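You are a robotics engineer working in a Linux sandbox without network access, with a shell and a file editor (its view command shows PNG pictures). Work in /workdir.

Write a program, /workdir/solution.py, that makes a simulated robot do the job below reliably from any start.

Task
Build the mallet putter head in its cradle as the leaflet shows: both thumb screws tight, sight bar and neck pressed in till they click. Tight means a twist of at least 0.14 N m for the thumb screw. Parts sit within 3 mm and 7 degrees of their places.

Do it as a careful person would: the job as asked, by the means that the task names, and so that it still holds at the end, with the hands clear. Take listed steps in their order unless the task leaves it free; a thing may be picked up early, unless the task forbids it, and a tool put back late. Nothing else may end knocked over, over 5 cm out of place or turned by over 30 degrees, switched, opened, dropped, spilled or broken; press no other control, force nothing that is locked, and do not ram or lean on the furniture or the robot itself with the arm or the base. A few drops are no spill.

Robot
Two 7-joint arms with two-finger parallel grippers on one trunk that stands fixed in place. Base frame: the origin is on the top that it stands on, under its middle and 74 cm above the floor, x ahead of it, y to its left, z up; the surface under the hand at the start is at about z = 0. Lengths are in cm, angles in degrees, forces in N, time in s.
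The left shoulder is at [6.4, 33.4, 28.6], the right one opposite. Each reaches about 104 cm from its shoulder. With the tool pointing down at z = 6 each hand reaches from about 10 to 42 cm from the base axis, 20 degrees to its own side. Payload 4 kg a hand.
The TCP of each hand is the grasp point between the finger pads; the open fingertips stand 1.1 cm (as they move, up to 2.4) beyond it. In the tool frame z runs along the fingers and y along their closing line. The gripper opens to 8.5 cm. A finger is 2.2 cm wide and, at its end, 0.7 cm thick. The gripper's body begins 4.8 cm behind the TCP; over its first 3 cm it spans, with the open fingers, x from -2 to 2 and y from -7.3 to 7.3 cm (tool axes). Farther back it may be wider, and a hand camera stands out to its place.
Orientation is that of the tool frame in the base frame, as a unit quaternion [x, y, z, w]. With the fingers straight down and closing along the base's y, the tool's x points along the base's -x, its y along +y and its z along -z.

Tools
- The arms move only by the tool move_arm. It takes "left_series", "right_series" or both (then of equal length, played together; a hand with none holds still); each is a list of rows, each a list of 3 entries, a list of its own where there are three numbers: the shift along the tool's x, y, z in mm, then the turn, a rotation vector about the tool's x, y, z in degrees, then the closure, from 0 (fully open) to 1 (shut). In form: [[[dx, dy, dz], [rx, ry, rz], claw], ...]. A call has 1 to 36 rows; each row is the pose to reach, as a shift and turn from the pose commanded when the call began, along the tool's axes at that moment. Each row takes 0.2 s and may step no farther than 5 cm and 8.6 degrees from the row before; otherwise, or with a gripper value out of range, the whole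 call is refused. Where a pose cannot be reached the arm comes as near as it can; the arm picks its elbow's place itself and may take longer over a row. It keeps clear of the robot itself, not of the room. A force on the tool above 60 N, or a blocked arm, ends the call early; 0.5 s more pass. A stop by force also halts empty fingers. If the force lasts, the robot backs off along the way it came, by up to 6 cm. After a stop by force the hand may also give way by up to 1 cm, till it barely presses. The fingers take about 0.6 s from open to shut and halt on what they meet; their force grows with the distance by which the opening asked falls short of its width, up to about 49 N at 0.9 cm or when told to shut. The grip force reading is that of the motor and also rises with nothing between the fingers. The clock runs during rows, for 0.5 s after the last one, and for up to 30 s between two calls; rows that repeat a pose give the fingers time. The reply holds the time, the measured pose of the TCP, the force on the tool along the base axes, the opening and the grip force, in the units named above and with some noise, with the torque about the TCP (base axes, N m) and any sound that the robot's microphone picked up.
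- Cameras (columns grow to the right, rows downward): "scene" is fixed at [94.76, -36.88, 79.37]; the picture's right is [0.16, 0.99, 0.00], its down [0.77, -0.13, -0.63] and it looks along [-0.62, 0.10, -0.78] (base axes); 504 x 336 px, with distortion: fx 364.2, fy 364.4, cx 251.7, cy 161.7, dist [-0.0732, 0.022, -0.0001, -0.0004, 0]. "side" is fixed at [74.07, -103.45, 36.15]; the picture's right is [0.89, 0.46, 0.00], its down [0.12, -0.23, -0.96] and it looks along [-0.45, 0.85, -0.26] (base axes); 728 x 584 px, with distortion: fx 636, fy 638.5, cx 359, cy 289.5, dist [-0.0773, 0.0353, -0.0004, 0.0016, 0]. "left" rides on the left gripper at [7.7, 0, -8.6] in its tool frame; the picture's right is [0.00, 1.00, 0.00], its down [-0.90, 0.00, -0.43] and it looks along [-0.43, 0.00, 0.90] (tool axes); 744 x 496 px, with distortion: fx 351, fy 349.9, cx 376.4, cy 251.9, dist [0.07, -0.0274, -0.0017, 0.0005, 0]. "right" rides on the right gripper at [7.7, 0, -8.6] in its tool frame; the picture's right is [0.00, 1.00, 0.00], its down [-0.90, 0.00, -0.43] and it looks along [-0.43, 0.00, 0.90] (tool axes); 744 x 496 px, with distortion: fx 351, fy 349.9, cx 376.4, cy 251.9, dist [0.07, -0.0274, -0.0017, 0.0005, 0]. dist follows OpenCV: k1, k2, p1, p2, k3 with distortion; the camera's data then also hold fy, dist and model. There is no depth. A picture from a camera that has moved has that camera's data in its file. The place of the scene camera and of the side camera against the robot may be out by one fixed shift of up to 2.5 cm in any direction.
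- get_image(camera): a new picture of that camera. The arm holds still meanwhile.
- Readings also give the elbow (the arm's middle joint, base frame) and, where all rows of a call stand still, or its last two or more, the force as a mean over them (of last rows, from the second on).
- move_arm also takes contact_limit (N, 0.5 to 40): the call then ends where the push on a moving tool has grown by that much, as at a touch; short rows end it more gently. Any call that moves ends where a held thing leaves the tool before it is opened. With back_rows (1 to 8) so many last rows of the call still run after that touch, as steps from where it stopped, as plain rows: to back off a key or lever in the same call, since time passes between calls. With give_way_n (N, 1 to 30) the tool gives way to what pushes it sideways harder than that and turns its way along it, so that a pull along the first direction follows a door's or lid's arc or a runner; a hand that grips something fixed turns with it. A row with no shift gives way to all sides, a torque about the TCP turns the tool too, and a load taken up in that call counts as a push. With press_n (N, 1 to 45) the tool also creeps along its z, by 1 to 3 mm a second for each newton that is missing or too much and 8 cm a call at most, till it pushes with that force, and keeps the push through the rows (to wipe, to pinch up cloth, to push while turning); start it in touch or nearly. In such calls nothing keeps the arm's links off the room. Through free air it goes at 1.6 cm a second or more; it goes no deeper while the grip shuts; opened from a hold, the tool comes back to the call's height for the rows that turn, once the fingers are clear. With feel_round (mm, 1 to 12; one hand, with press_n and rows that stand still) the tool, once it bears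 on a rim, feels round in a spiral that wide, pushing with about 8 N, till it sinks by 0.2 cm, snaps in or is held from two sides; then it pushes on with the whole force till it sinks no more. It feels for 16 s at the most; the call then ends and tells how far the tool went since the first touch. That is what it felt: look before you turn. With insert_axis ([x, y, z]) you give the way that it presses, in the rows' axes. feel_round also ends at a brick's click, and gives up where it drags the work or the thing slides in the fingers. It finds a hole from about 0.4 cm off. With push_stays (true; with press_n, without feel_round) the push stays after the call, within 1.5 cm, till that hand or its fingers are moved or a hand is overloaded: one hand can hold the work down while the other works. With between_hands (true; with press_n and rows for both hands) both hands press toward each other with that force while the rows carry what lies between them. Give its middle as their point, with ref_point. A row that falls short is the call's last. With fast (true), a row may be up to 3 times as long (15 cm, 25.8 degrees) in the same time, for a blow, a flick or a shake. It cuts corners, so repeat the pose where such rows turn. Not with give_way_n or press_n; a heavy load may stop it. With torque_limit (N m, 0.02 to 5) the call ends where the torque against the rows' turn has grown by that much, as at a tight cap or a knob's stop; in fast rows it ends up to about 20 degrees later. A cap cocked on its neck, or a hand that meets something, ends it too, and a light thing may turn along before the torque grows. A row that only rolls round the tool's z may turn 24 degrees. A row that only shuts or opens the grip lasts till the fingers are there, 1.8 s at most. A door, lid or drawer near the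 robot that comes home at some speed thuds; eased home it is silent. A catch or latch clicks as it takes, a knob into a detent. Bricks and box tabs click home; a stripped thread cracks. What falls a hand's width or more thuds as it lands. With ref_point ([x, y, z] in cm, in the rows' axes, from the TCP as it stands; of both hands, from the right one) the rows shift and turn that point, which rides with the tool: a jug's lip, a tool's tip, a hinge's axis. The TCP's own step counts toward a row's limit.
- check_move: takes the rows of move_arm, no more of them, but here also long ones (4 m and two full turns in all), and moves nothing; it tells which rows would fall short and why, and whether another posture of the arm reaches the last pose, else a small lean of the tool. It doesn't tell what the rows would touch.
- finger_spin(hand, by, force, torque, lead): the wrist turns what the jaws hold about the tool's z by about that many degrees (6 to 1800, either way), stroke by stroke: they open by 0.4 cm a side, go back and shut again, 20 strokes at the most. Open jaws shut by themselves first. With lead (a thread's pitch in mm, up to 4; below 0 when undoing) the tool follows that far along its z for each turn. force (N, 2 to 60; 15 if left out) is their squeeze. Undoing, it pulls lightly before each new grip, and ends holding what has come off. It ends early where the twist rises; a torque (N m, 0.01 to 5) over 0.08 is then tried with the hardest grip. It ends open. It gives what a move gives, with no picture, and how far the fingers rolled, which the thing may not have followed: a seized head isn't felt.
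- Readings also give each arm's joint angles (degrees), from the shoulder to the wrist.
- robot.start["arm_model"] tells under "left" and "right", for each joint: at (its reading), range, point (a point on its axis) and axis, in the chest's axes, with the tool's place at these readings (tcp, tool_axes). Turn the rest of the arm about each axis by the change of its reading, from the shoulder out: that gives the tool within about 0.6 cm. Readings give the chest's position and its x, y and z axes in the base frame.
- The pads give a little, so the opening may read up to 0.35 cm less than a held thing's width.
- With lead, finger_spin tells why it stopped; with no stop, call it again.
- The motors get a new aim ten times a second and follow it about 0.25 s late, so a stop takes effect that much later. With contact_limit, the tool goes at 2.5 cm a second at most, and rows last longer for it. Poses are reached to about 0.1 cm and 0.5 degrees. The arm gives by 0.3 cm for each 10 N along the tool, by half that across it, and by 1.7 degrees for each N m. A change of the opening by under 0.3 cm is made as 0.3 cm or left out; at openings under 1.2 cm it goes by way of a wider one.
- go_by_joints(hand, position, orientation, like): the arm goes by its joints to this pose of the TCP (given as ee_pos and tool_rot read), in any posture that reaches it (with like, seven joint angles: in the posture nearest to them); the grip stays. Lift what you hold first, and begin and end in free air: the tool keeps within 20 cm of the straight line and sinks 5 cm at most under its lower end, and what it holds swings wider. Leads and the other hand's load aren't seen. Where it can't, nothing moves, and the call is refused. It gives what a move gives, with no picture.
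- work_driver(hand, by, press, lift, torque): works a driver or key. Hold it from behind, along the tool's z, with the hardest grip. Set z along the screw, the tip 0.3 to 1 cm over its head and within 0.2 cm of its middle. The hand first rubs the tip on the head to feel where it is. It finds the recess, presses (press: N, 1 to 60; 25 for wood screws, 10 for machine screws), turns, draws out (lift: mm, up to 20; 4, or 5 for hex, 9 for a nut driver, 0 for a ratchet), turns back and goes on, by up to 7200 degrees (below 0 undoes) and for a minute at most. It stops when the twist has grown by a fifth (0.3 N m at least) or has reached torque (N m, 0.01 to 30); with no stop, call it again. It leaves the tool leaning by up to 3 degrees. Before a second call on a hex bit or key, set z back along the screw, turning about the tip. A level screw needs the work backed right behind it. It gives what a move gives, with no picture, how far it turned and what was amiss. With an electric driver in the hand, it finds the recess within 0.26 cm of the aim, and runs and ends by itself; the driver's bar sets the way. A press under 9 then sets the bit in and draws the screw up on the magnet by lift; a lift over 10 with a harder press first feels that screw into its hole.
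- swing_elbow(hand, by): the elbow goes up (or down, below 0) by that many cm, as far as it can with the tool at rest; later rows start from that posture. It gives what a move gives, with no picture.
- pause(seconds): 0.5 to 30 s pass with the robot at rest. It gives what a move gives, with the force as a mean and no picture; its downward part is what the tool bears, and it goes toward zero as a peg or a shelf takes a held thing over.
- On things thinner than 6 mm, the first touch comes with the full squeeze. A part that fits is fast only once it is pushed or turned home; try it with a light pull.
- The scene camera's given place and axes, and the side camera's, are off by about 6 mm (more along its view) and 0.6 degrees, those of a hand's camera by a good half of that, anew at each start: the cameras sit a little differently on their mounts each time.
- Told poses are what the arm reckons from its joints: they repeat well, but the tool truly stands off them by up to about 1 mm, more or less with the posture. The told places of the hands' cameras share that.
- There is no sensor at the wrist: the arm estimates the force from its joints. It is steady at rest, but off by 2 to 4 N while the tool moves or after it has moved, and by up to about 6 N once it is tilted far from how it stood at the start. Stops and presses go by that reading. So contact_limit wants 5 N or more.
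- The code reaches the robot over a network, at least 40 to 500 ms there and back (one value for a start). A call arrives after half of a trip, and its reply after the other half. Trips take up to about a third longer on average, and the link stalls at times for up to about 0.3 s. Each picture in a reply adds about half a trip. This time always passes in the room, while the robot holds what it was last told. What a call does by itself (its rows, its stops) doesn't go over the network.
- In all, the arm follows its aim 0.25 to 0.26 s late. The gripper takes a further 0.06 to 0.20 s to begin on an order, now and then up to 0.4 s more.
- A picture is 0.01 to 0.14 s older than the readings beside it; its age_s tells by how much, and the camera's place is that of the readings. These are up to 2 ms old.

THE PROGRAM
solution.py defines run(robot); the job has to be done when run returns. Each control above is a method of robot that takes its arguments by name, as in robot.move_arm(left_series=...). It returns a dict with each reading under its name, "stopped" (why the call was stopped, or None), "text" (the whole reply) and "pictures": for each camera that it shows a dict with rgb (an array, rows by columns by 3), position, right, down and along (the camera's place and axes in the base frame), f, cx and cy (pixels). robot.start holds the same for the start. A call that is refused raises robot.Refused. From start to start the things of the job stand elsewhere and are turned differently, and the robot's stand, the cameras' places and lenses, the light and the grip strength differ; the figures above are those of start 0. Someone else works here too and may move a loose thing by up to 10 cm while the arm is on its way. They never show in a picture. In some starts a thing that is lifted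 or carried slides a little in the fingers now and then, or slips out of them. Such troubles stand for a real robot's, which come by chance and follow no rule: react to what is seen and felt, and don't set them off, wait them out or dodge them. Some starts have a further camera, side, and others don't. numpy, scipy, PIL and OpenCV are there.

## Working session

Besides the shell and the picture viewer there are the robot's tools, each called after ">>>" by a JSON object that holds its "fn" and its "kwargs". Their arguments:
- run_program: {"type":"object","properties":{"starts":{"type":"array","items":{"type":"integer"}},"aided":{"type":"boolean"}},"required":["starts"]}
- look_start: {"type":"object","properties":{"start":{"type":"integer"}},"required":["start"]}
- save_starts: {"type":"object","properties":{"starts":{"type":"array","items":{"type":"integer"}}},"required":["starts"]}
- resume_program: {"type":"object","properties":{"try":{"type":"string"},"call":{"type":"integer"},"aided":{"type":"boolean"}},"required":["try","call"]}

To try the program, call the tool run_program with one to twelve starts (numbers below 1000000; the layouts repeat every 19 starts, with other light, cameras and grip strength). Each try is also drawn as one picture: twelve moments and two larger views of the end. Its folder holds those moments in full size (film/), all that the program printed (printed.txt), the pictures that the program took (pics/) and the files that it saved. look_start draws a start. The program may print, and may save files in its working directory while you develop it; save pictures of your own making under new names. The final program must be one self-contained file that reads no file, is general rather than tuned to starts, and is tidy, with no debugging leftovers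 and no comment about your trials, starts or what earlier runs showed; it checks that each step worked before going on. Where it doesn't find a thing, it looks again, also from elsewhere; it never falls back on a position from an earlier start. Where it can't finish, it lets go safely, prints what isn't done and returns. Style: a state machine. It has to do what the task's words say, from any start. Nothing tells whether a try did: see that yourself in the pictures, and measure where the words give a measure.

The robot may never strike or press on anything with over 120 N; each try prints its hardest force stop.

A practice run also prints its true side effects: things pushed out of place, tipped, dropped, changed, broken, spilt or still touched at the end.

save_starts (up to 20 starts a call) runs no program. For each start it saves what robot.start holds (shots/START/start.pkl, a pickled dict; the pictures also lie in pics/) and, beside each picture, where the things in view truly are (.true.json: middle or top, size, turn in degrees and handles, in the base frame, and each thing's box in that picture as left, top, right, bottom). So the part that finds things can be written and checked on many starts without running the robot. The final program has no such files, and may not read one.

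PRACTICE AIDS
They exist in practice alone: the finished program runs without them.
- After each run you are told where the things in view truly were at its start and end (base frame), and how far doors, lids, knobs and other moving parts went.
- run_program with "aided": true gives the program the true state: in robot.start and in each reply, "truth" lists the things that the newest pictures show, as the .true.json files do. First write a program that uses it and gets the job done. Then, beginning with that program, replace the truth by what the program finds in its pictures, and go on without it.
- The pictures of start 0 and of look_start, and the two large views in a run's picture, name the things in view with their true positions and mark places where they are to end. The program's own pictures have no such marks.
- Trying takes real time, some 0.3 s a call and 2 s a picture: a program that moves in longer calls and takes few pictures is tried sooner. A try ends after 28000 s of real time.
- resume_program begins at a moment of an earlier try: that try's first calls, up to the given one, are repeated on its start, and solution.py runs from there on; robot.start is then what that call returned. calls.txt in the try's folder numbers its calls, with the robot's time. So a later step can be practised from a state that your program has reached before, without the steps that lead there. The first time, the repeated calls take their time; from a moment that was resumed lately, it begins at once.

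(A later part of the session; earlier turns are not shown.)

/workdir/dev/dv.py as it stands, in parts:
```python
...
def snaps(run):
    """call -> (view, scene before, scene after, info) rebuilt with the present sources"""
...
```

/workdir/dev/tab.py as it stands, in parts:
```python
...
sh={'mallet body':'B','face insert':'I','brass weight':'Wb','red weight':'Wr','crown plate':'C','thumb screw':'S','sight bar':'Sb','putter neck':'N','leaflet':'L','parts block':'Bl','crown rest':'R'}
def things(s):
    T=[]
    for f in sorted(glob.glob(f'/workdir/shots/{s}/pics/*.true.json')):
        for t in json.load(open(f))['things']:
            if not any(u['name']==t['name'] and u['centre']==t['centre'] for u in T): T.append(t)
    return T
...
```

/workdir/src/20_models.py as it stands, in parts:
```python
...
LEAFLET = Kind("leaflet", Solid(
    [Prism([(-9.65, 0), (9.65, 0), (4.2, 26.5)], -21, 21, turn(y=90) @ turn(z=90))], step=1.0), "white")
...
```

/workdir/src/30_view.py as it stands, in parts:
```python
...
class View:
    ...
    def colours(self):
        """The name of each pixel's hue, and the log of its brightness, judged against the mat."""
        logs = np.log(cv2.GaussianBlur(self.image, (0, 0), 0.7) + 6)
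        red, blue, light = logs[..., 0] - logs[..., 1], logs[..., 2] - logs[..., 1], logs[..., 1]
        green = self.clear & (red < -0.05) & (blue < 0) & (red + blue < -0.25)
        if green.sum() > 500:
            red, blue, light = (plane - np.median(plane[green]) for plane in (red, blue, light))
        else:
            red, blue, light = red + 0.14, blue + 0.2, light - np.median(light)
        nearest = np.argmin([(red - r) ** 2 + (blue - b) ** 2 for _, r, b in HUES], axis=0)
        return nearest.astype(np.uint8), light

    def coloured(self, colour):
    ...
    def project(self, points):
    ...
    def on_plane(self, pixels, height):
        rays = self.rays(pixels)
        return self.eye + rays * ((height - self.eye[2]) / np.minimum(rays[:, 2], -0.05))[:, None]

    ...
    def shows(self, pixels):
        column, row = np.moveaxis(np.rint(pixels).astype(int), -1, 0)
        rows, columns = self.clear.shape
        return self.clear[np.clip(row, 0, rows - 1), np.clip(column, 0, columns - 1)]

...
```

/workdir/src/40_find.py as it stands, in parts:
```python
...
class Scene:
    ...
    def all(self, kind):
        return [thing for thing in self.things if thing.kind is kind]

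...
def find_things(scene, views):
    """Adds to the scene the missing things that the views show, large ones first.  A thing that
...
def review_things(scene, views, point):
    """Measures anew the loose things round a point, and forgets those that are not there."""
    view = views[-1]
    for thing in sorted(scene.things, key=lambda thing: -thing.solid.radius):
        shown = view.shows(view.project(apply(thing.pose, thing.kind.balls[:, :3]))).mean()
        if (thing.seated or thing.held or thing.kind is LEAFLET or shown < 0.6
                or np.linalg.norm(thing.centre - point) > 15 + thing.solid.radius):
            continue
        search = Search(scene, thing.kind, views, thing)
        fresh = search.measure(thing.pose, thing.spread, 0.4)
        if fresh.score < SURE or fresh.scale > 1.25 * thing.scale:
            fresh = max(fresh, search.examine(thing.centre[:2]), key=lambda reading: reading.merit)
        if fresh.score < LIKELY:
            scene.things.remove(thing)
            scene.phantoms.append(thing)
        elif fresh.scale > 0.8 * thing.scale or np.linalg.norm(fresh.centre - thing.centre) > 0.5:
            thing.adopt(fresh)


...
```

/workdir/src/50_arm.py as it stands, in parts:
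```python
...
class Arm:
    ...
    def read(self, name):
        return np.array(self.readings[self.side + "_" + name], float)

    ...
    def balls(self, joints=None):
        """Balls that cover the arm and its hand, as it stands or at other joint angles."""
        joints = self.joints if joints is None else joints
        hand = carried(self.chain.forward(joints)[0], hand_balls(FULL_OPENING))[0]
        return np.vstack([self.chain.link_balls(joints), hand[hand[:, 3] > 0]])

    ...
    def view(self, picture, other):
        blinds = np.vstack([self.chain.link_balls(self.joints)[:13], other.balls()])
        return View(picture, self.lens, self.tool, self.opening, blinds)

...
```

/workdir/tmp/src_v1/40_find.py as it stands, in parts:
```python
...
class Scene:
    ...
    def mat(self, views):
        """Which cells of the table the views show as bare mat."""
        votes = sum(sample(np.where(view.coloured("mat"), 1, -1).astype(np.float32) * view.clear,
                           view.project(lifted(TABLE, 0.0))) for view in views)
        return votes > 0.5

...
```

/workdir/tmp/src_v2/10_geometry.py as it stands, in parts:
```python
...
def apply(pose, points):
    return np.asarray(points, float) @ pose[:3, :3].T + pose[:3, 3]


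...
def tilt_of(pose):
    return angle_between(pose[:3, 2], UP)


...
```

View /workdir/tmp/a.png

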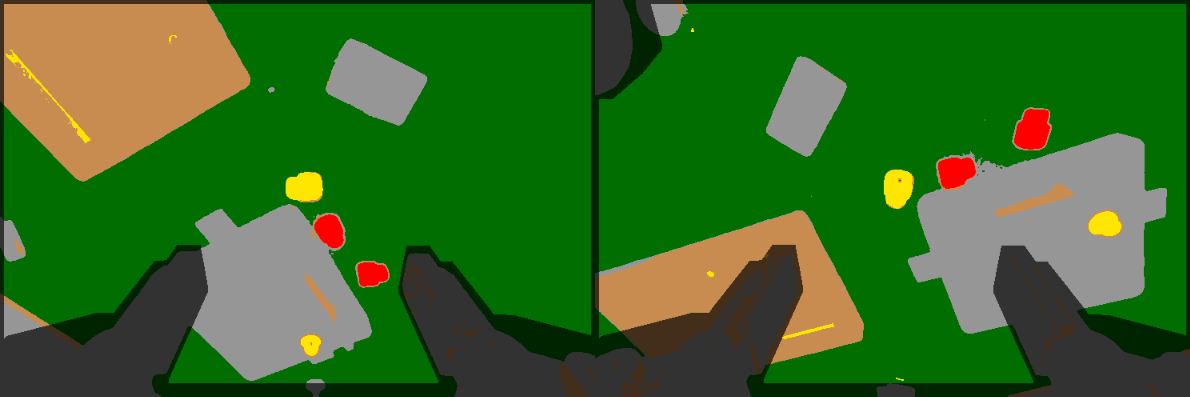

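```bash
cd /workdir && export OMP_NUM_THREADS=1 OPENBLAS_NUM_THREADS=1; cat > dev/e5.py <<'E'
"""perception regression on aided snapshots: python3 dev/e5.py RUN.. ; prints problems and score ranges"""
import sys; sys.path.insert(0,'/workdir/dev')
from dv import *
from tab import sh
import collections
ST=collections.defaultdict(list); bad=0; N=0
for run in sys.argv[1:]:
    S,get=snaps(run); out=[]
    for c,s in S.items():
        if s['state'] not in('locate','inspect','search'): continue
        v,sc,_=get(c); T=[u for u in v.truth or [] if 'centre' in u]
        if not T: continue
        point=v.on_plane([v.middle+(0,-20)],1)[0]; before=list(sc.things)
        if s['part'] is not None and s['state']=='locate': sc.things[s['part']].scale=0
        review_things(sc,[v],point); find_things(sc,[v])
        def near(t):
            c_=[u for u in T if u['name']==t.kind.name]
            u=min(c_,key=lambda u:np.linalg.norm(t.centre-u['centre'])) if c_ else None
            return u,(np.linalg.norm(t.centre-u['centre']) if u else 99)
        for t in before:
            if t not in sc.things and near(t)[1]<1: out.append('#%d LOST %s%s'%(c,sh[t.kind.name],'(refound)' if any(np.linalg.norm(o.centre-t.centre)<1.5 for o in sc.all(t.kind)) else ''))
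        for t in sc.things:
            if t.seated or t.kind is LEAFLET: continue
            u,d=near(t); close=np.linalg.norm(t.centre-point)<9 and v.shows(v.project(t.centre))
            if t not in before and d>1.5: out.append('#%d FALSE %s %.2f/%.2f s%d'%(c,sh[t.kind.name],t.edges,t.colour,t.scale))
            elif close and t.kind.pinches:
                N+=1
                if d>.35 or abs(tilt_of(t.pose)-u['tilt'])>8: out.append('#%d %s d%.1f t%d/%s %.2f/%.2f'%(c,sh[t.kind.name],d,tilt_of(t.pose),u and u['tilt'],t.edges,t.colour))
                else: ST[sh[t.kind.name]].append((t.edges,t.colour,t.score))
    bad+=len(out); print(run,' | '.join(out),flush=True)
print('bad',bad,'of',N,' '.join('%s e%.2f c%.2f s%.2f/%.2f'%(k,*np.median(a,0),np.min(a,0)[2]) for k,a in ST.items()))
E
cat > dev/e5.sh <<'E'
#!/bin/bash
export OMP_NUM_THREADS=1 OPENBLAS_NUM_THREADS=1; cd /workdir
a=(); b=(); i=0; for r in "$@"; do if ((i%2)); then b+=($r); else a+=($r); fi; i=$((i+1)); done
python3 dev/e5.py "${a[@]}" > tmp/o1.txt 2>&1 & python3 dev/e5.py "${b[@]}" > tmp/o2.txt 2>&1; wait; cat tmp/o1.txt tmp/o2.txt | cut -c1-700
E
chmod +x dev/e5.sh; R="011_start27 011_start23 010_start22 010_start30 010_start23"; dev/e5.sh $R
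python3 - <<'E'
def sub(f,a,b):
    s=open(f).read(); assert s.count(a)==1,(f,a); open(f,'w').write(s.replace(a,b))
sub('src/30_view.py','''        return nearest.astype(np.uint8), light
''','''        strength = np.hypot(red, blue)
        nearest[strength < 0.45 * cv2.dilate(strength * (strength > 0.6), np.ones((9, 9), np.uint8))] = 0
        return nearest.astype(np.uint8), light
''')
sub('src/30_view.py','''        """The name of each pixel's hue, and the log of its brightness, judged against the mat."""''','''        """Each pixel's hue and the log of its brightness, judged against the mat.  The fringes
        that blur lays round strong colours count as mat."""''')
sub('src/40_find.py','''        shown = view.shows(view.project(apply(thing.pose, thing.kind.balls[:, :3]))).mean()
        if (thing.seated or thing.held or thing.kind is LEAFLET or shown < 0.6
''','''        shown = view.shows(view.project(apply(thing.pose, thing.kind.balls[:, :3]))).mean()
        if (thing.seated or thing.held or thing.kind is LEAFLET or shown < 0.7
                or not view.shows(view.project(thing.centre))
''')
E
echo AFTER; dev/e5.sh $R
```

```text
011_start27 #14 FALSE S 0.69/0.32 s11 | #14 FALSE I 0.37/0.47 s12 | #30 FALSE S 0.47/0.60 s18 | #121 LOST Wb | #136 LOST Bl | #343 FALSE Wb 0.44/0.58 s13 | #349 LOST Bl | #410 FALSE Wb 0.53/0.56 s14
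010_start22 #414 FALSE N 0.43/0.67 s7 | #422 FALSE N 0.45/0.42 s7 | #432 FALSE N 0.39/0.68 s7 | #450 FALSE N 0.38/0.56 s7 | #474 FALSE N 0.42/0.65 s8
010_start23 #103 Wb d6.7 t179/0 0.62/0.50 | #107 Wb d6.7 t179/0 0.66/0.45 | #111 Wb d6.8 t179/0 0.66/0.48 | #115 Wb d6.8 t179/0 0.67/0.47 | #119 Wb d6.8 t179/0 0.64/0.46 | #123 Wb d6.7 t179/0 0.65/0.45 | #127 Wb d6.7 t179/0 0.66/0.43 | #131 Wb d6.7 t179/0 0.66/0.51 | #135 Wb d6.7 t179/0 0.66/0.43 | #139 Wb d6.7 t179/0 0.64/0.50 | #143 Wb d6.7 t179/0 0.65/0.44 | #147 Wb d6.7 t179/0 0.65/0.49 | #151 Wb d6.7 t179/0 0.65/0.41 | #155 Wb d6.8 t179/0 0.67/0.51
bad 27 of 159 Wr e0.73 c0.87 s0.78/0.66 B e0.80 c0.94 s0.87/0.85 I e0.93 c0.89 s0.92/0.72 Wb e0.67 c0.70 s0.67/0.51 Sb e0.89 c0.87 s0.88/0.83 S e0.88 c0.69 s0.78/0.55 C e0.79 c0.96 s0.87/0.87 N e0.62 c0.64 s0.63/0.51
011_start23 #14 FALSE B 0.37/0.69 s10
010_start30 #82 Wb d0.4 t179/0 0.79/0.34 | #86 LOST Wb(refound) | #86 Wb d0.5 t90/0 0.44/0.54 | #90 Wb d0.5 t90/0 0.43/0.47 | #94 LOST Wb(refound) | #94 Wb d0.3 t179/0 0.64/0.36 | #98 Wb d0.7 t0/0 0.49/0.41 | #340 LOST Bl
bad 9 of 45 S e0.88 c0.75 s0.82/0.72 B e0.77 c0.93 s0.84/0.84 I e0.93 c0.74 s0.83/0.74 Wb e0.62 c0.70 s0.65/0.62 Sb e0.91 c0.89 s0.90/0.86 Wr e0.67 c0.93 s0.76/0.65 C e0.81 c0.95 s0.87/0.85 N e0.57 c0.86 s0.68/0.62
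AFTER
011_start27 #14 FALSE S 0.45/0.43 s12 | #30 FALSE S 0.47/0.60 s18 | #343 FALSE Wb 0.44/0.58 s13 | #410 FALSE Wb 0.53/0.56 s14 | #428 Wb d0.4 t97/90 0.70/0.92
010_start22 #13 Wb d0.8 t179/0 0.82/0.81 | #19 Wb d0.8 t179/0 0.87/0.83 | #414 FALSE N 0.43/0.67 s7 | #432 FALSE N 0.39/0.68 s7 | #450 FALSE N 0.38/0.56 s7 | #474 FALSE N 0.42/0.65 s8
010_start23 #103 Wb d6.7 t179/0 0.62/0.50 | #107 Wb d6.7 t179/0 0.66/0.45 | #111 Wb d6.8 t179/0 0.66/0.48 | #115 Wb d6.8 t179/0 0.67/0.47 | #119 Wb d6.8 t179/0 0.64/0.46 | #123 Wb d6.7 t179/0 0.65/0.45 | #127 Wb d6.7 t179/0 0.66/0.43 | #131 Wb d6.7 t179/0 0.66/0.51 | #135 Wb d6.7 t179/0 0.66/0.43 | #139 Wb d6.7 t179/0 0.64/0.50 | #143 Wb d6.7 t179/0 0.65/0.44 | #147 Wb d6.7 t179/0 0.65/0.49 | #151 Wb d6.7 t179/0 0.65/0.41 | #155 Wb d6.8 t179/0 0.67/0.51
bad 25 of 160 Wr e0.73 c0.89 s0.80/0.66 B e0.80 c0.94 s0.87/0.85 I e0.93 c0.89 s0.92/0.72 Wb e0.68 c0.88 s0.76/0.66 Sb e0.89 c0.87 s0.88/0.83 S e0.88 c0.69 s0.78/0.55 C e0.79 c0.96 s0.87/0.87 N e0.62 c0.64 s0.63/0.51
011_start23 #14 FALSE B 0.37/0.69 s10
010_start30 #82 Wb d0.8 t179/0 0.91/0.74 | #86 Wb d0.8 t179/0 0.85/0.70 | #90 Wb d0.8 t179/0 0.82/0.58 | #94 Wb d0.3 t175/0 0.75/0.77 | #98 Wb d0.4 t179/0 0.75/0.69
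bad 6 of 45 S e0.88 c0.75 s0.82/0.72 B e0.77 c0.93 s0.84/0.84 I e0.93 c0.74 s0.83/0.74 Wb e0.62 c0.90 s0.75/0.71 Sb e0.91 c0.89 s0.90/0.86 Wr e0.67 c0.90 s0.77/0.69 C e0.81 c0.95 s0.87/0.85 N e0.57 c0.86 s0.68/0.62
```

```bash
cd /workdir && ls && wc -l src/*.py && cat build.sh && cat src/00_head.py src/10_geometry.py src/15_hand.py
```

```text
build.sh
dev
pics
runs
shots
solution.py
src
start0
tmp
    19 src/00_head.py
   216 src/10_geometry.py
    71 src/15_hand.py
   196 src/20_models.py
   256 src/30_view.py
   409 src/40_find.py
   215 src/50_arm.py
    59 src/55_scene.py
   268 src/60_plan.py
   100 src/65_rig.py
   463 src/70_job.py
  2272 total
#!/bin/bash
# ./build.sh            final program; ./build.sh dev [extra files]  with logging hook
cd /workdir
if [ "$1" = dev ]; then shift; cat src/*.py "$@" dev/hook.py > solution.py; else cat src/*.py > solution.py; fi
python3 -m py_compile solution.py && wc -l solution.py; rm -rf __pycache__
"""Builds the mallet putter head in its cradle.

Lengths are in cm, angles in degrees, forces in N.  A pose is a 4 x 4 matrix.  The frames of the
cradle and of all parts have x along the putter's face, y towards its back and z up, with z = 0
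at the underside.

Every thing is known as a solid model.  It is found in the pictures of the hand cameras by its
colours and then measured by its edges.  Grips and ways are planned against these models, and a
state machine works through the steps of the leaflet, checking each before it goes on.
"""
import functools
import itertools

import cv2
import numpy as np
from scipy.optimize import linprog
from scipy.sparse.csgraph import dijkstra
from scipy.spatial.transform import Rotation


# ------------------------------------------------------------------------------------------------
# Poses and solids
# ------------------------------------------------------------------------------------------------

UP = np.array([0.0, 0.0, 1.0])


def unit(v):
    v = np.asarray(v, float)
    return v / np.maximum(np.linalg.norm(v, axis=-1, keepdims=True), 1e-9)


def cross(a, b):
    return a[..., [1, 2, 0]] * b[..., [2, 0, 1]] - a[..., [2, 0, 1]] * b[..., [1, 2, 0]]


def pose_of(rotation, place):
    pose = np.eye(4)
    pose[:3, :3], pose[:3, 3] = rotation, place
    return pose


def shift(x=0.0, y=0.0, z=0.0):
    return pose_of(np.eye(3), (x, y, z))


def turn(x=0.0, y=0.0, z=0.0):
    return pose_of(cv2.Rodrigues(np.radians([x, y, z]))[0], (0, 0, 0))


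def inverse(pose):
    return pose_of(pose[:3, :3].T, -pose[:3, :3].T @ pose[:3, 3])


def apply(pose, points):
    return np.asarray(points, float) @ pose[:3, :3].T + pose[:3, 3]


def rotation_vector(rotation):
    skew = rotation[[2, 0, 1], [1, 2, 0]] - rotation[[1, 2, 0], [2, 0, 1]]
    sine, cosine = np.linalg.norm(skew) / 2, (np.trace(rotation) - 1) / 2
    if cosine < -0.99:
        return Rotation.from_matrix(rotation).as_rotvec(degrees=True)
    return np.degrees(np.arctan2(sine, cosine)) * skew / max(2 * sine, 1e-12)


def difference(a, b):
    """Distance and angle between two poses."""
    return (np.linalg.norm(a[:3, 3] - b[:3, 3]),
            np.linalg.norm(rotation_vector(a[:3, :3].T @ b[:3, :3])))


def between(a, b, share):
    rotation = a @ turn(*share * rotation_vector(a[:3, :3].T @ b[:3, :3]))
    return pose_of(rotation[:3, :3], a[:3, 3] + share * (b[:3, 3] - a[:3, 3]))


def mean_pose(poses):
    poses = np.array(poses)
    return pose_of(Rotation.from_matrix(poses[:, :3, :3]).mean().as_matrix(), poses[:, :3, 3].mean(0))


def angle_between(a, b):
    return np.degrees(np.arccos(np.clip(unit(a) @ unit(b), -1, 1)))


def tilt_of(pose):
    return angle_between(pose[:3, 2], UP)


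def yaw_of(pose):
    return np.degrees(np.arctan2(pose[1, 0], pose[0, 0]))


def flat(x, y, z, yaw):
    return shift(x, y, z) @ turn(z=yaw)


def swung(pose, axis, target):
    """The pose, turned the shortest way about its origin till that axis of it lies along target."""
    normal = cross(pose[:3, axis], unit(target))
    rotation = turn(*unit(normal) * angle_between(pose[:3, axis], target))
    return pose_of(rotation[:3, :3] @ pose[:3, :3], pose[:3, 3])


def circle(radius, x=0.0, y=0.0, sides=28):
    angles = np.arange(sides) * 2 * np.pi / sides
    return radius * 1.003 * np.c_[np.cos(angles), np.sin(angles)] + (x, y)


def rectangle(x0, x1, y0, y1, radius=0.0):
    arc = np.radians([11, 34, 56, 79] if radius else [45])
    centres = ((x1 - radius, y1 - radius), (x0 + radius, y1 - radius),
               (x0 + radius, y0 + radius), (x1 - radius, y0 + radius))
    return np.vstack([centre + 1.018 * radius * np.c_[np.cos(arc + k * np.pi / 2),
                                                      np.sin(arc + k * np.pi / 2)]
                      for k, centre in enumerate(np.array(centres))])


def dee(half, front, waist, back, power):
    """A straight front, straight sides up to the waist, and a superellipse for the back."""
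    angles = np.linspace(0, np.pi, 27)
    x, y = np.cos(angles), np.sin(angles)
    radius = (np.abs(x) ** power + np.abs(y) ** power) ** (-1 / power)
    curve = np.c_[half * radius * x, waist + (back - waist) * radius * y]
    return np.vstack([[half, front], curve, [-half, front]])


class Prism:
    """A convex outline (anticlockwise), drawn out from low to high along the z of a frame."""

    def __init__(self, outline, low, high, frame=np.eye(4)):
        self.outline, self.low, self.high, self.frame = np.array(outline, float), low, high, frame
        sides = unit(np.roll(self.outline, -1, 0) - self.outline)
        self.outward = np.c_[sides[:, 1], -sides[:, 0], np.zeros(len(sides))]
        self.normals = np.vstack([self.outward, -UP, UP]) @ frame[:3, :3].T
        self.offsets = (np.r_[(self.outward[:, :2] * self.outline).sum(1), -low, high]
                        + self.normals @ frame[:3, 3])
        self.corners = apply(frame, [(x, y, z) for z in (low, high) for x, y in self.outline])

    def distance(self, points, faces=slice(None)):
        """Signed, and never more than the true distance."""
        return (points @ self.normals[faces].T - self.offsets[faces]).max(-1)

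    def span(self, points, rays):
        """Where rays from the points enter and leave."""
        rate = rays @ self.normals.T
        rate[np.abs(rate) < 1e-9] = 1e-9
        steps = (self.offsets - points @ self.normals.T) / rate
        return np.where(rate < 0, steps, -np.inf).max(1), np.where(rate > 0, steps, np.inf).min(1)

    def edge_samples(self, step):
        """Points on all edges, each with its tangent and the normals of the two faces there."""
        ends = np.vstack([self.outline, self.outline[:1]])
        run = np.r_[0, np.cumsum(np.linalg.norm(np.diff(ends, axis=0), axis=1))]
        count = max(int(run[-1] / step), 12)
        along = (np.arange(count) + 0.5) * run[-1] / count
        ring = np.c_[np.interp(along, run, ends[:, 0]), np.interp(along, run, ends[:, 1])]
        outward = self.outward[np.searchsorted(run, along) - 1]
        rows = [np.c_[ring, np.full(count, z), cross(UP, outward), outward, np.tile(face, (count, 1))]
                for z, face in ((self.low, -UP), (self.high, UP))]
        count = max(int((self.high - self.low) / step), 2)
        for z in self.low + (np.arange(count) + 0.5) * (self.high - self.low) / count:
            rows.append(np.c_[self.outline, np.tile([z, 0, 0, 1], (len(self.outline), 1)),
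                              self.outward, np.roll(self.outward, 1, 0)])
        samples = np.vstack(rows).reshape(-1, 4, 3) @ self.frame[:3, :3].T
        samples[:, 0] += self.frame[:3, 3]
        return samples


def box(x0, x1, y0, y1, z0, z1, radius=0.0, frame=np.eye(4)):
    return Prism(rectangle(x0, x1, y0, y1, radius), z0, z1, frame)


def rod(radius, z0, z1, x=0.0, y=0.0, frame=np.eye(4)):
    return Prism(circle(radius, x, y), z0, z1, frame)


class Solid:
    """Prisms put together, with others cut out of them from above; from z = 0, right through."""

    def __init__(self, add, cut=(), step=0.25):
        self.add, self.cut, self.step = list(add), list(cut), step
        self.corners = np.vstack([prism.corners for prism in self.add])
        self.centre = (self.corners.min(0) + self.corners.max(0)) / 2
        self.radius = np.linalg.norm(self.corners - self.centre, axis=1).max()
        self._edges = None

    def distance(self, points):
        distance = np.min([prism.distance(points) for prism in self.add], axis=0)
        for prism in self.cut:
            distance = np.maximum(distance, -prism.distance(points, slice(-1 if prism.low else -2)))
        return distance

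    def edges(self):
        """Samples of the edges that are left in the solid, and which of them are creases."""
        if self._edges is None:
            samples = np.vstack([prism.edge_samples(self.step) for prism in self.add + self.cut])
            point, tangent, first, second = samples.transpose(1, 0, 2)
            crease = (first * second).sum(1) < 0.8
            across = cross(tangent, first)
            inside = sum(self.distance(point + 0.01 * a * first + 0.01 * b * across) < 0
                         for a in (-1, 1) for b in (-1, 1))
            rim = unit(first + second) * 0.01
            skin = (self.distance(point + rim) > 0) & (self.distance(point - rim) < 0)
            keep = np.where(crease, inside % 2 == 1, skin)
            self._edges = samples[keep], crease[keep]
        return self._edges

    def hit(self, points, rays):
        """How far rays go from the points till they are in the solid (inf if they miss it)."""
        adds = [prism.span(points, rays) for prism in self.add]
        cuts = [prism.span(points, rays) for prism in self.cut]
        steps = np.array([enter for enter, _ in adds] + [leave for _, leave in cuts])
        steps = np.clip(steps, 0, 1e6) + 0.02
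        solid = np.any([(steps > enter) & (steps < leave) for enter, leave in adds], axis=0)
        for enter, leave in cuts:
            solid &= (steps < enter - 0.01) | (steps > leave)
        return np.where(solid, steps - 0.02, np.inf).min(0)

    def hides(self, points, eye):
        rays = eye - points
        lengths = np.linalg.norm(rays, axis=1)
        rays = rays / lengths[:, None]
        return self.hit(points + 0.05 * rays, rays) < lengths

    def visible_edges(self, eye):
        """Points and tangents of the creases and outlines that show from the eye."""
        samples, crease = self.edges()
        point, tangent, first, second = samples.transpose(1, 0, 2)
        outline = ((eye - point) * first).sum(1) * ((eye - point) * second).sum(1) < 0
        point, tangent = point[crease | outline], tangent[crease | outline]
        seen = ~self.hides(point, eye)
        return point[seen], tangent[seen]



# ------------------------------------------------------------------------------------------------
# The hand, in the tool frame
# ------------------------------------------------------------------------------------------------

FULL_OPENING = 8.5
WRIST = 31.0
DOWN = turn(y=180)
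MOUNT = pose_of(np.array([[0, -0.9021, -0.4315], [1, 0, 0], [0, -0.4315, 0.9021]]), (7.66, 0, -8.63))
HAND_BALLS = np.array([(0, 0, -8.8, 4.1), (0, 0, -12, 4.2), (0, 0, -16, 4.3), (0, 0, -20, 4.5),
                       (0, 0, -24, 4.5), (0, 0, -28, 4.8), (0, 0, -WRIST, 5.2),
                       (0, 2.6, -6.8, 2.2), (0, -2.6, -6.8, 2.2), (0, 0, -6.8, 2.2),
                       (-4.3, 0, -9.7, 2.3), (-4.3, 0, -11.4, 2.3), (8.2, 0, -10.2, 2.6),
                       (5.6, 3, -15.7, 2.6), (5.6, -3, -15.7, 2.6), (5.6, 0, -15.7, 2.6)])


def tip_reach(opening):
    """How far the fingertips stand beyond the TCP."""
    return np.sqrt(5.75 ** 2 - (opening / 2 - 0.55) ** 2) - 3.3


def lean_of(tools):
    """How far tools lean from straight down."""
    return np.degrees(np.arccos(np.clip(-tools[..., 2, 2], -1, 1)))


def finger_prisms(opening):
    """Pad, its backing, knuckle, inner and outer link of both fingers."""
    y, z = opening / 2, tip_reach(opening)
    outlines = (([(y, z - 3.75), (y + 0.7, z - 3.75), (y + 0.7, z), (y, z)], 1.1),
                ([(y + 0.7, z - 3.8), (y + 1.4, z - 3.8), (y + 1.35, z - 0.65), (y + 0.7, z - 0.6)], 0.8),
                ([(y + 0.1, z - 5.4), (y + 3.2, z - 5.6), (y + 3.1, z - 4.4), (y + 1.4, z - 3.7),
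                  (y + 0.1, z - 3.7)], 1.4),
                ([(0.6, -7.6), (1.6, -8.4), (y + 1.3, z - 4.9), (y + 0.1, z - 4.1)], 1.95),
                ([(0.4 * y + 3.4, z - 10.6), (0.4 * y + 5.4, z - 10.6), (y + 3.2, z - 5.0),
                  (y + 1.9, z - 5.0)], 1.4))
    return [Prism(outline, -half, half, turn(z=side) @ turn(y=90) @ turn(z=90))
            for side in (0, 180) for outline, half in outlines]


def open_pads():
    """The pads of the open hand as its camera sees them: rubber on a plate, with round corners."""
    y, z = FULL_OPENING / 2, tip_reach(FULL_OPENING)
    outline = np.vstack([[(1.1, 3.73 - z), (-1.1, 3.73 - z)], rectangle(-1.1, 1.1, -z, 3, 0.51)[8:]])
    return Solid([Prism(outline, y + inner, y + outer, turn(z=side) @ turn(x=-90))
                  for side in (0, 180) for inner, outer in ((0, 0.105), (0.125, 0.655))])


PADS = open_pads()


@functools.lru_cache(maxsize=None)
def hand_balls(opening):
    """Balls (x, y, z, radius) that cover the hand; mere points near the fingertips."""
    y, z = opening / 2, tip_reach(opening)
    balls = [(x, y + out, z - back, 0) for x in np.linspace(-1.1, 1.1, 5)
             for out, back in ((0, 0), (0.7, 0), (0, 0.7), (0, 1.5), (0, 2.6), (0, 3.7))]
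    balls += [(x, y + 0.7, z - back, 0) for x in (-1.1, 1.1) for back in (0.7, 1.5, 2.6)]
    balls += [(x, y + 1.35, z - back, 0) for x in (-0.75, 0, 0.75) for back in (0.65, 1.5, 2.6)]
    balls += [(x, y + out, z - 4.8, 1.0) for x in (-0.8, 0.8) for out in (1.0, 2.3)]
    balls += [(0, y + 2.2, z - 6.3, 1.5), (0, 0.6 * y + 3.5, z - 8.6, 1.7)]
    balls = np.array(balls)
    return np.vstack([HAND_BALLS, balls, balls * (1, -1, 1, 1)])


def carried(poses, balls):
    """The balls as they lie at each of the poses."""
    poses = np.asarray(poses).reshape(-1, 4, 4)
    centres = balls[:, :3] @ poses[:, :3, :3].transpose(0, 2, 1) + poses[:, None, :3, 3]
    return np.concatenate([centres, np.broadcast_to(balls[:, 3:], centres.shape[:2] + (1,))], -1)
```

```bash
cd /workdir && cat src/20_models.py
```

```text
# ------------------------------------------------------------------------------------------------
# The things of the job
# ------------------------------------------------------------------------------------------------

class Pinch:
    """Where the pads may meet a part.  point: the middle between the two patches that they may
    touch; patch: half its width and height; axis: that of the part along which the jaws shut;
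    width: that of the part there."""

    def __init__(self, point, patch, axis, width, cost=0.0):
        facing = {"x": turn(z=90), "y": turn(), "z": turn(x=90)}[axis]
        self.frame, self.patch = shift(*point) @ facing, patch
        self.width, self.cost = width, cost


class Kind:
    """A sort of thing.  colour: of the faces that point up.  rests: how it can lie on a flat top,
    the usual way first; it may be put down in the first few (stands).  spins: the turns that
    leave it looking the same.  sink: how deep the fingers set it into its seat."""

    def __init__(self, name, solid, colour, rests=(np.eye(4),), spins=(0,), pinches=(), sink=0.0,
                 stands=1):
        self.name, self.solid, self.colour = name, solid, colour
        self.pinches, self.sink, self.stands = pinches, sink, stands
        self.spins = np.array([turn(z=spin) for spin in spins])
        self.round = len(spins) > 4
        self.rests = []
        for rest in rests:
            corners, centre = apply(rest, solid.corners), apply(rest, solid.centre)
            self.rests.append(shift(-centre[0], -centre[1], -corners[:, 2].min()) @ rest)
        points = solid.edges()[0][:, 0]
        points = points[np.unique(np.round(points / 0.6), axis=0, return_index=True)[1]]
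        self.balls = np.c_[points, np.zeros(len(points))]
        self.size = np.ptp(apply(self.rests[0], solid.corners), axis=0)

    def yaws(self, rest, step):
        """The turns worth telling apart when it lies like this."""
        if abs(rest[2, 2]) < 0.99:
            return range(0, 360, step)
        return [0] if self.round else range(0, 360 // len(self.spins), step)

    def alike(self, pose, model):
        """Of the poses that look like the pose, the one that is turned most like the model."""
        if self.round:
            turned = swung(model, 2, pose[:3, 2])
            return pose_of(turned[:3, :3], pose[:3, 3])
        return min(pose @ self.spins, key=lambda other: difference(other, model)[1])

    def mismatch(self, pose, model):
        """Distance and angle between two poses, as far as they show."""
        middle = shift(*self.solid.centre)
        return difference(self.alike(pose, model) @ middle, model @ middle)


FRONT_POCKETS = ((-4.1, -1.8), (4.1, -1.8))
REAR_POCKETS = ((-3.1, 2.8), (3.1, 2.8))
SCREW_HOLES = ((-3.3, 0.5), (3.3, 0.5))
SOCKET = (4.0, -3.7)
BLOCK_SOCKET = (4.5, 3.9)
BLOCK_SLOT = (-5.0, 4.05)
BLOCK_HOLES = ((-6.0, -4.15), (-1.0, -4.15))
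ALL_ROUND = range(0, 360, 15)


def keyed_square(half, x=0.0, y=0.0):
    return np.array([(1, -1), (1, 1), (-0.35, 1), (-1, 0.35), (-1, -1)]) * half + (x, y)


def weight_kind(name, colour):
    return Kind(name, Solid([rod(0.9, 0, 1.35), rod(0.61, 1.35, 2.15)], step=0.18), colour,
                (np.eye(4), turn(y=90), turn(y=180)), ALL_ROUND,
                [Pinch((0, 0, 1.8), (0.05, 0.35), "y", 1.22),
                 Pinch((0, 0, 0.9), (0.05, 0.45), "y", 1.8),
                 Pinch((0, 0, 1.075), (0.4, 0.4), "z", 2.15, 1.0)], sink=1.4, stands=2)


CRADLE = Kind("cradle", Solid(
    [box(-7.19, 7.19, -6.68, 6.68, 0, 1.6, 0.8), box(-9.33, 9.33, -1.66, 0.67, 0, 0.45)]
    + [rod(0.46, 0.45, 0.7, x, -0.45) for x in (-8.43, 8.43)],
    [Prism(dee(5.7, -5.2, -1.3, 5.2, 2.8), 0.8, 1.6)]), "black")

LEAFLET = Kind("leaflet", Solid(
    [Prism([(-9.65, 0), (9.65, 0), (4.2, 26.5)], -21, 21, turn(y=90) @ turn(z=90))], step=1.0), "white")

BLOCK = Kind("parts block", Solid(
    [box(-9.5, 9.5, -6.5, 6.5, 0, 1.4, 0.3)],
    [box(-0.57, 0.57, -0.57, 0.57, 0.2, 1.4, frame=shift(*BLOCK_SOCKET)),
     box(-2.78, 2.78, -0.29, 0.29, 0.2, 1.4, frame=shift(*BLOCK_SLOT))]
    + [rod(0.33, 0.2, 1.4, *place) for place in BLOCK_HOLES]), "wood")

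REST = Kind("crown rest", Solid(
    [box(-6.2, 6.2, 3.1, 4.1, 0, 1), box(-6.2, 6.2, -4.1, -3.1, 0, 1), box(-0.5, 0.5, -3.5, 3.5, 0, 0.6)]),
    "wood", spins=(0, 180))

BODY = Kind("mallet body", Solid(
    [Prism(dee(5.6, -4.42, -1.3, 5.1, 2.8), 0, 1.8), box(-5.6, 5.6, -5.1, -4.42, 0, 2.6, 0.2)],
    [box(-2.77, 2.77, -4.95, -4.39, 0.4, 2.6), box(-2.42, 2.42, -5.1, -4.95, 0.4, 2.6),
     box(-2.3, 2.3, -6, -3.5, 1.82, 3),
     box(-1.2, 1.2, -1.9, 2.7, 0.4, 1.8, 0.3), Prism(keyed_square(0.55, *SOCKET), 0.4, 1.8)]
    + [rod(0.95, 0.4, 1.8, *place) for place in FRONT_POCKETS + REAR_POCKETS]
    + [rod(0.325, 0.5, 1.8, *place) for place in SCREW_HOLES]), "steel",
    pinches=[Pinch((x, -0.2, 1.2), (1, 0.6), "x", 4.4) for x in (-3.4, 3.4)], sink=0.8)

CROWN = Kind("crown plate", Solid(
    [Prism(dee(5.6, -4.32, -1.3, 5.08, 2.8), 0, 0.8)],
    [box(-1.51, 1.51, -2.21, 3.01, 0, 0.8, 0.15), box(3.41, 4.6, -4.4, -3.1, 0, 0.8)]
    + [rod(0.75, 0, 0.8, *place) for place in FRONT_POCKETS + REAR_POCKETS]
    + [rod(0.38, 0, 0.8, *place) for place in SCREW_HOLES]), "blue",
    pinches=[Pinch((x, -0.5, 0.45), (1, 0.35), "x", 4.09) for x in (-3.555, 3.555)]
    + [Pinch((0, 4.045, 0.45), (1, 0.35), "y", 2.07, 1.0)])

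INSERT = Kind("face insert", Solid([box(-2.7, 2.7, -0.24, 0.24, 0, 2.2)], step=0.18), "white",
              (np.eye(4), turn(x=90)), (0, 180),
              [Pinch((0, 0, 1.8), (1, 0.4), "y", 0.48),
               Pinch((0, 0, 1.7), (0.24, 0.3), "x", 5.4, 1.0)], sink=1.4)

BRASS = weight_kind("brass weight", "brass")

RED = weight_kind("red weight", "red")

SCREW = Kind("thumb screw", Solid([rod(0.3, 0, 1.1), rod(0.99, 1.1, 2.05)], step=0.18), "steel",
             (np.eye(4), turn(y=90), turn(y=180), turn(y=57.5)), ALL_ROUND,
             [Pinch((0, 0, 1.6), (0.05, 0.45), "y", 2.0)], sink=0.8, stands=2)

BAR = Kind("sight bar", Solid([box(-1.45, 1.45, -2.55, 2.55, 0, 1, 0.1)],
                              [box(-0.1, 0.1, -2.42, 2.42, 0.97, 1)], step=0.18), "white",
           (np.eye(4), turn(y=90), turn(y=180)), (0, 180),
           [Pinch((0, 0, 0.6), (1, 0.4), "x", 2.9), Pinch((0, 0, 0.6), (1, 0.4), "y", 5.1)],
           sink=0.4, stands=2)

NECK = Kind("putter neck", Solid(
    [Prism(keyed_square(0.5), 0, 1.8), box(-0.64, 0.64, -0.64, 0.64, 1.8, 4.8),
     box(-0.64, 0.64, -2.03, 0.64, 4.28, 5.25),
     rod(0.62, 0, 3.0, frame=shift(0, -1.38, 5.15) @ turn(y=18))], step=0.18), "steel",
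    (turn(y=-90), turn(x=-90), turn(y=78)),
    pinches=[Pinch((0, -0.7, 4.7), (0.64, 0.55), "y", 2.68),
             Pinch((0, 0, 4.5), (0.6, 0.7), "x", 1.28, 1.0),
             Pinch((0, 0, 2.9), (0.6, 1.0), "y", 1.28, 0.7),
             Pinch((0.6, -1.38, 7.0), (0.1, 0.8), "y", 1.24, 2.0)], sink=1.8)

STOCK = {CRADLE: 1, BLOCK: 1, BODY: 1, CROWN: 1, REST: 1, BRASS: 2, RED: 2, BAR: 1, NECK: 1, SCREW: 2,
         INSERT: 1}
CARRIERS = [CRADLE, BLOCK, BODY, CROWN, REST]
LIKELY, CLEAR, SURE = 0.42, 0.57, 0.66
FIRM = (0.5, 0.5, 0.02, 0.02, 0.02, 12)
SHAKY = (0.3, 0.3, 0.03, 6, 6, 8)
LOOSE = (0.5, 0.5, 0.5, 8, 8, 12)

POLE = Solid([rod(4.9, 0, 8), box(-12, 7.5, -3.3, 3.3, 7.5, 11.5),
              rod(2.4, 0, 120, frame=shift(0.5, 0, 10) @ turn(y=-16))])


class Thing:
    """matches: how well the points on its edges agreed with the pictures; colour: how well that did.
    scale: their pixels to the cm.  spread: how freely it was fitted; FIRM where it lies flat on
    something, SHAKY in a hole, and LOOSE otherwise."""

    def __init__(self, kind, pose, spread=FIRM):
        self.kind, self.solid, self.pose, self.spread = kind, kind.solid, pose, spread
        self.matches, self.colour, self.scale = np.zeros(1), 0.0, 0.0
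        self.seated = self.held = False

    def adopt(self, reading):
        self.pose, self.spread = reading.pose, reading.spread
        self.matches, self.colour, self.scale = reading.matches, reading.colour, reading.scale

    @property
    def centre(self):
        return apply(self.pose, self.solid.centre)

    @property
    def edges(self):
        return self.matches.mean()

    @property
    def score(self):
        return np.sqrt(self.edges * max(self.colour, 0.0))

    @property
    def usual(self):
        """Whether it lies the usual way up."""
        return angle_between(self.pose[2, :3], self.kind.rests[0][2, :3]) < 35

    @property
    def merit(self):
        """For choosing between readings of one picture: the score, with a gain for explaining
        more edges and a doubt about unusual ways of lying that are seen from afar."""
        doubt = 0 if self.usual else 0.6 / max(self.scale, 1)
        return self.score + 0.15 * np.log1p(self.matches.sum()) - doubt

    def overlaps(self, other, margin=-0.2):
        return any(a.solid.distance(apply(inverse(a.pose), points)).min() < margin
                   for a, b in ((self, other), (other, self))
                   for points in [np.vstack([b.centre, apply(b.pose, b.kind.balls[:, :3])])])
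```

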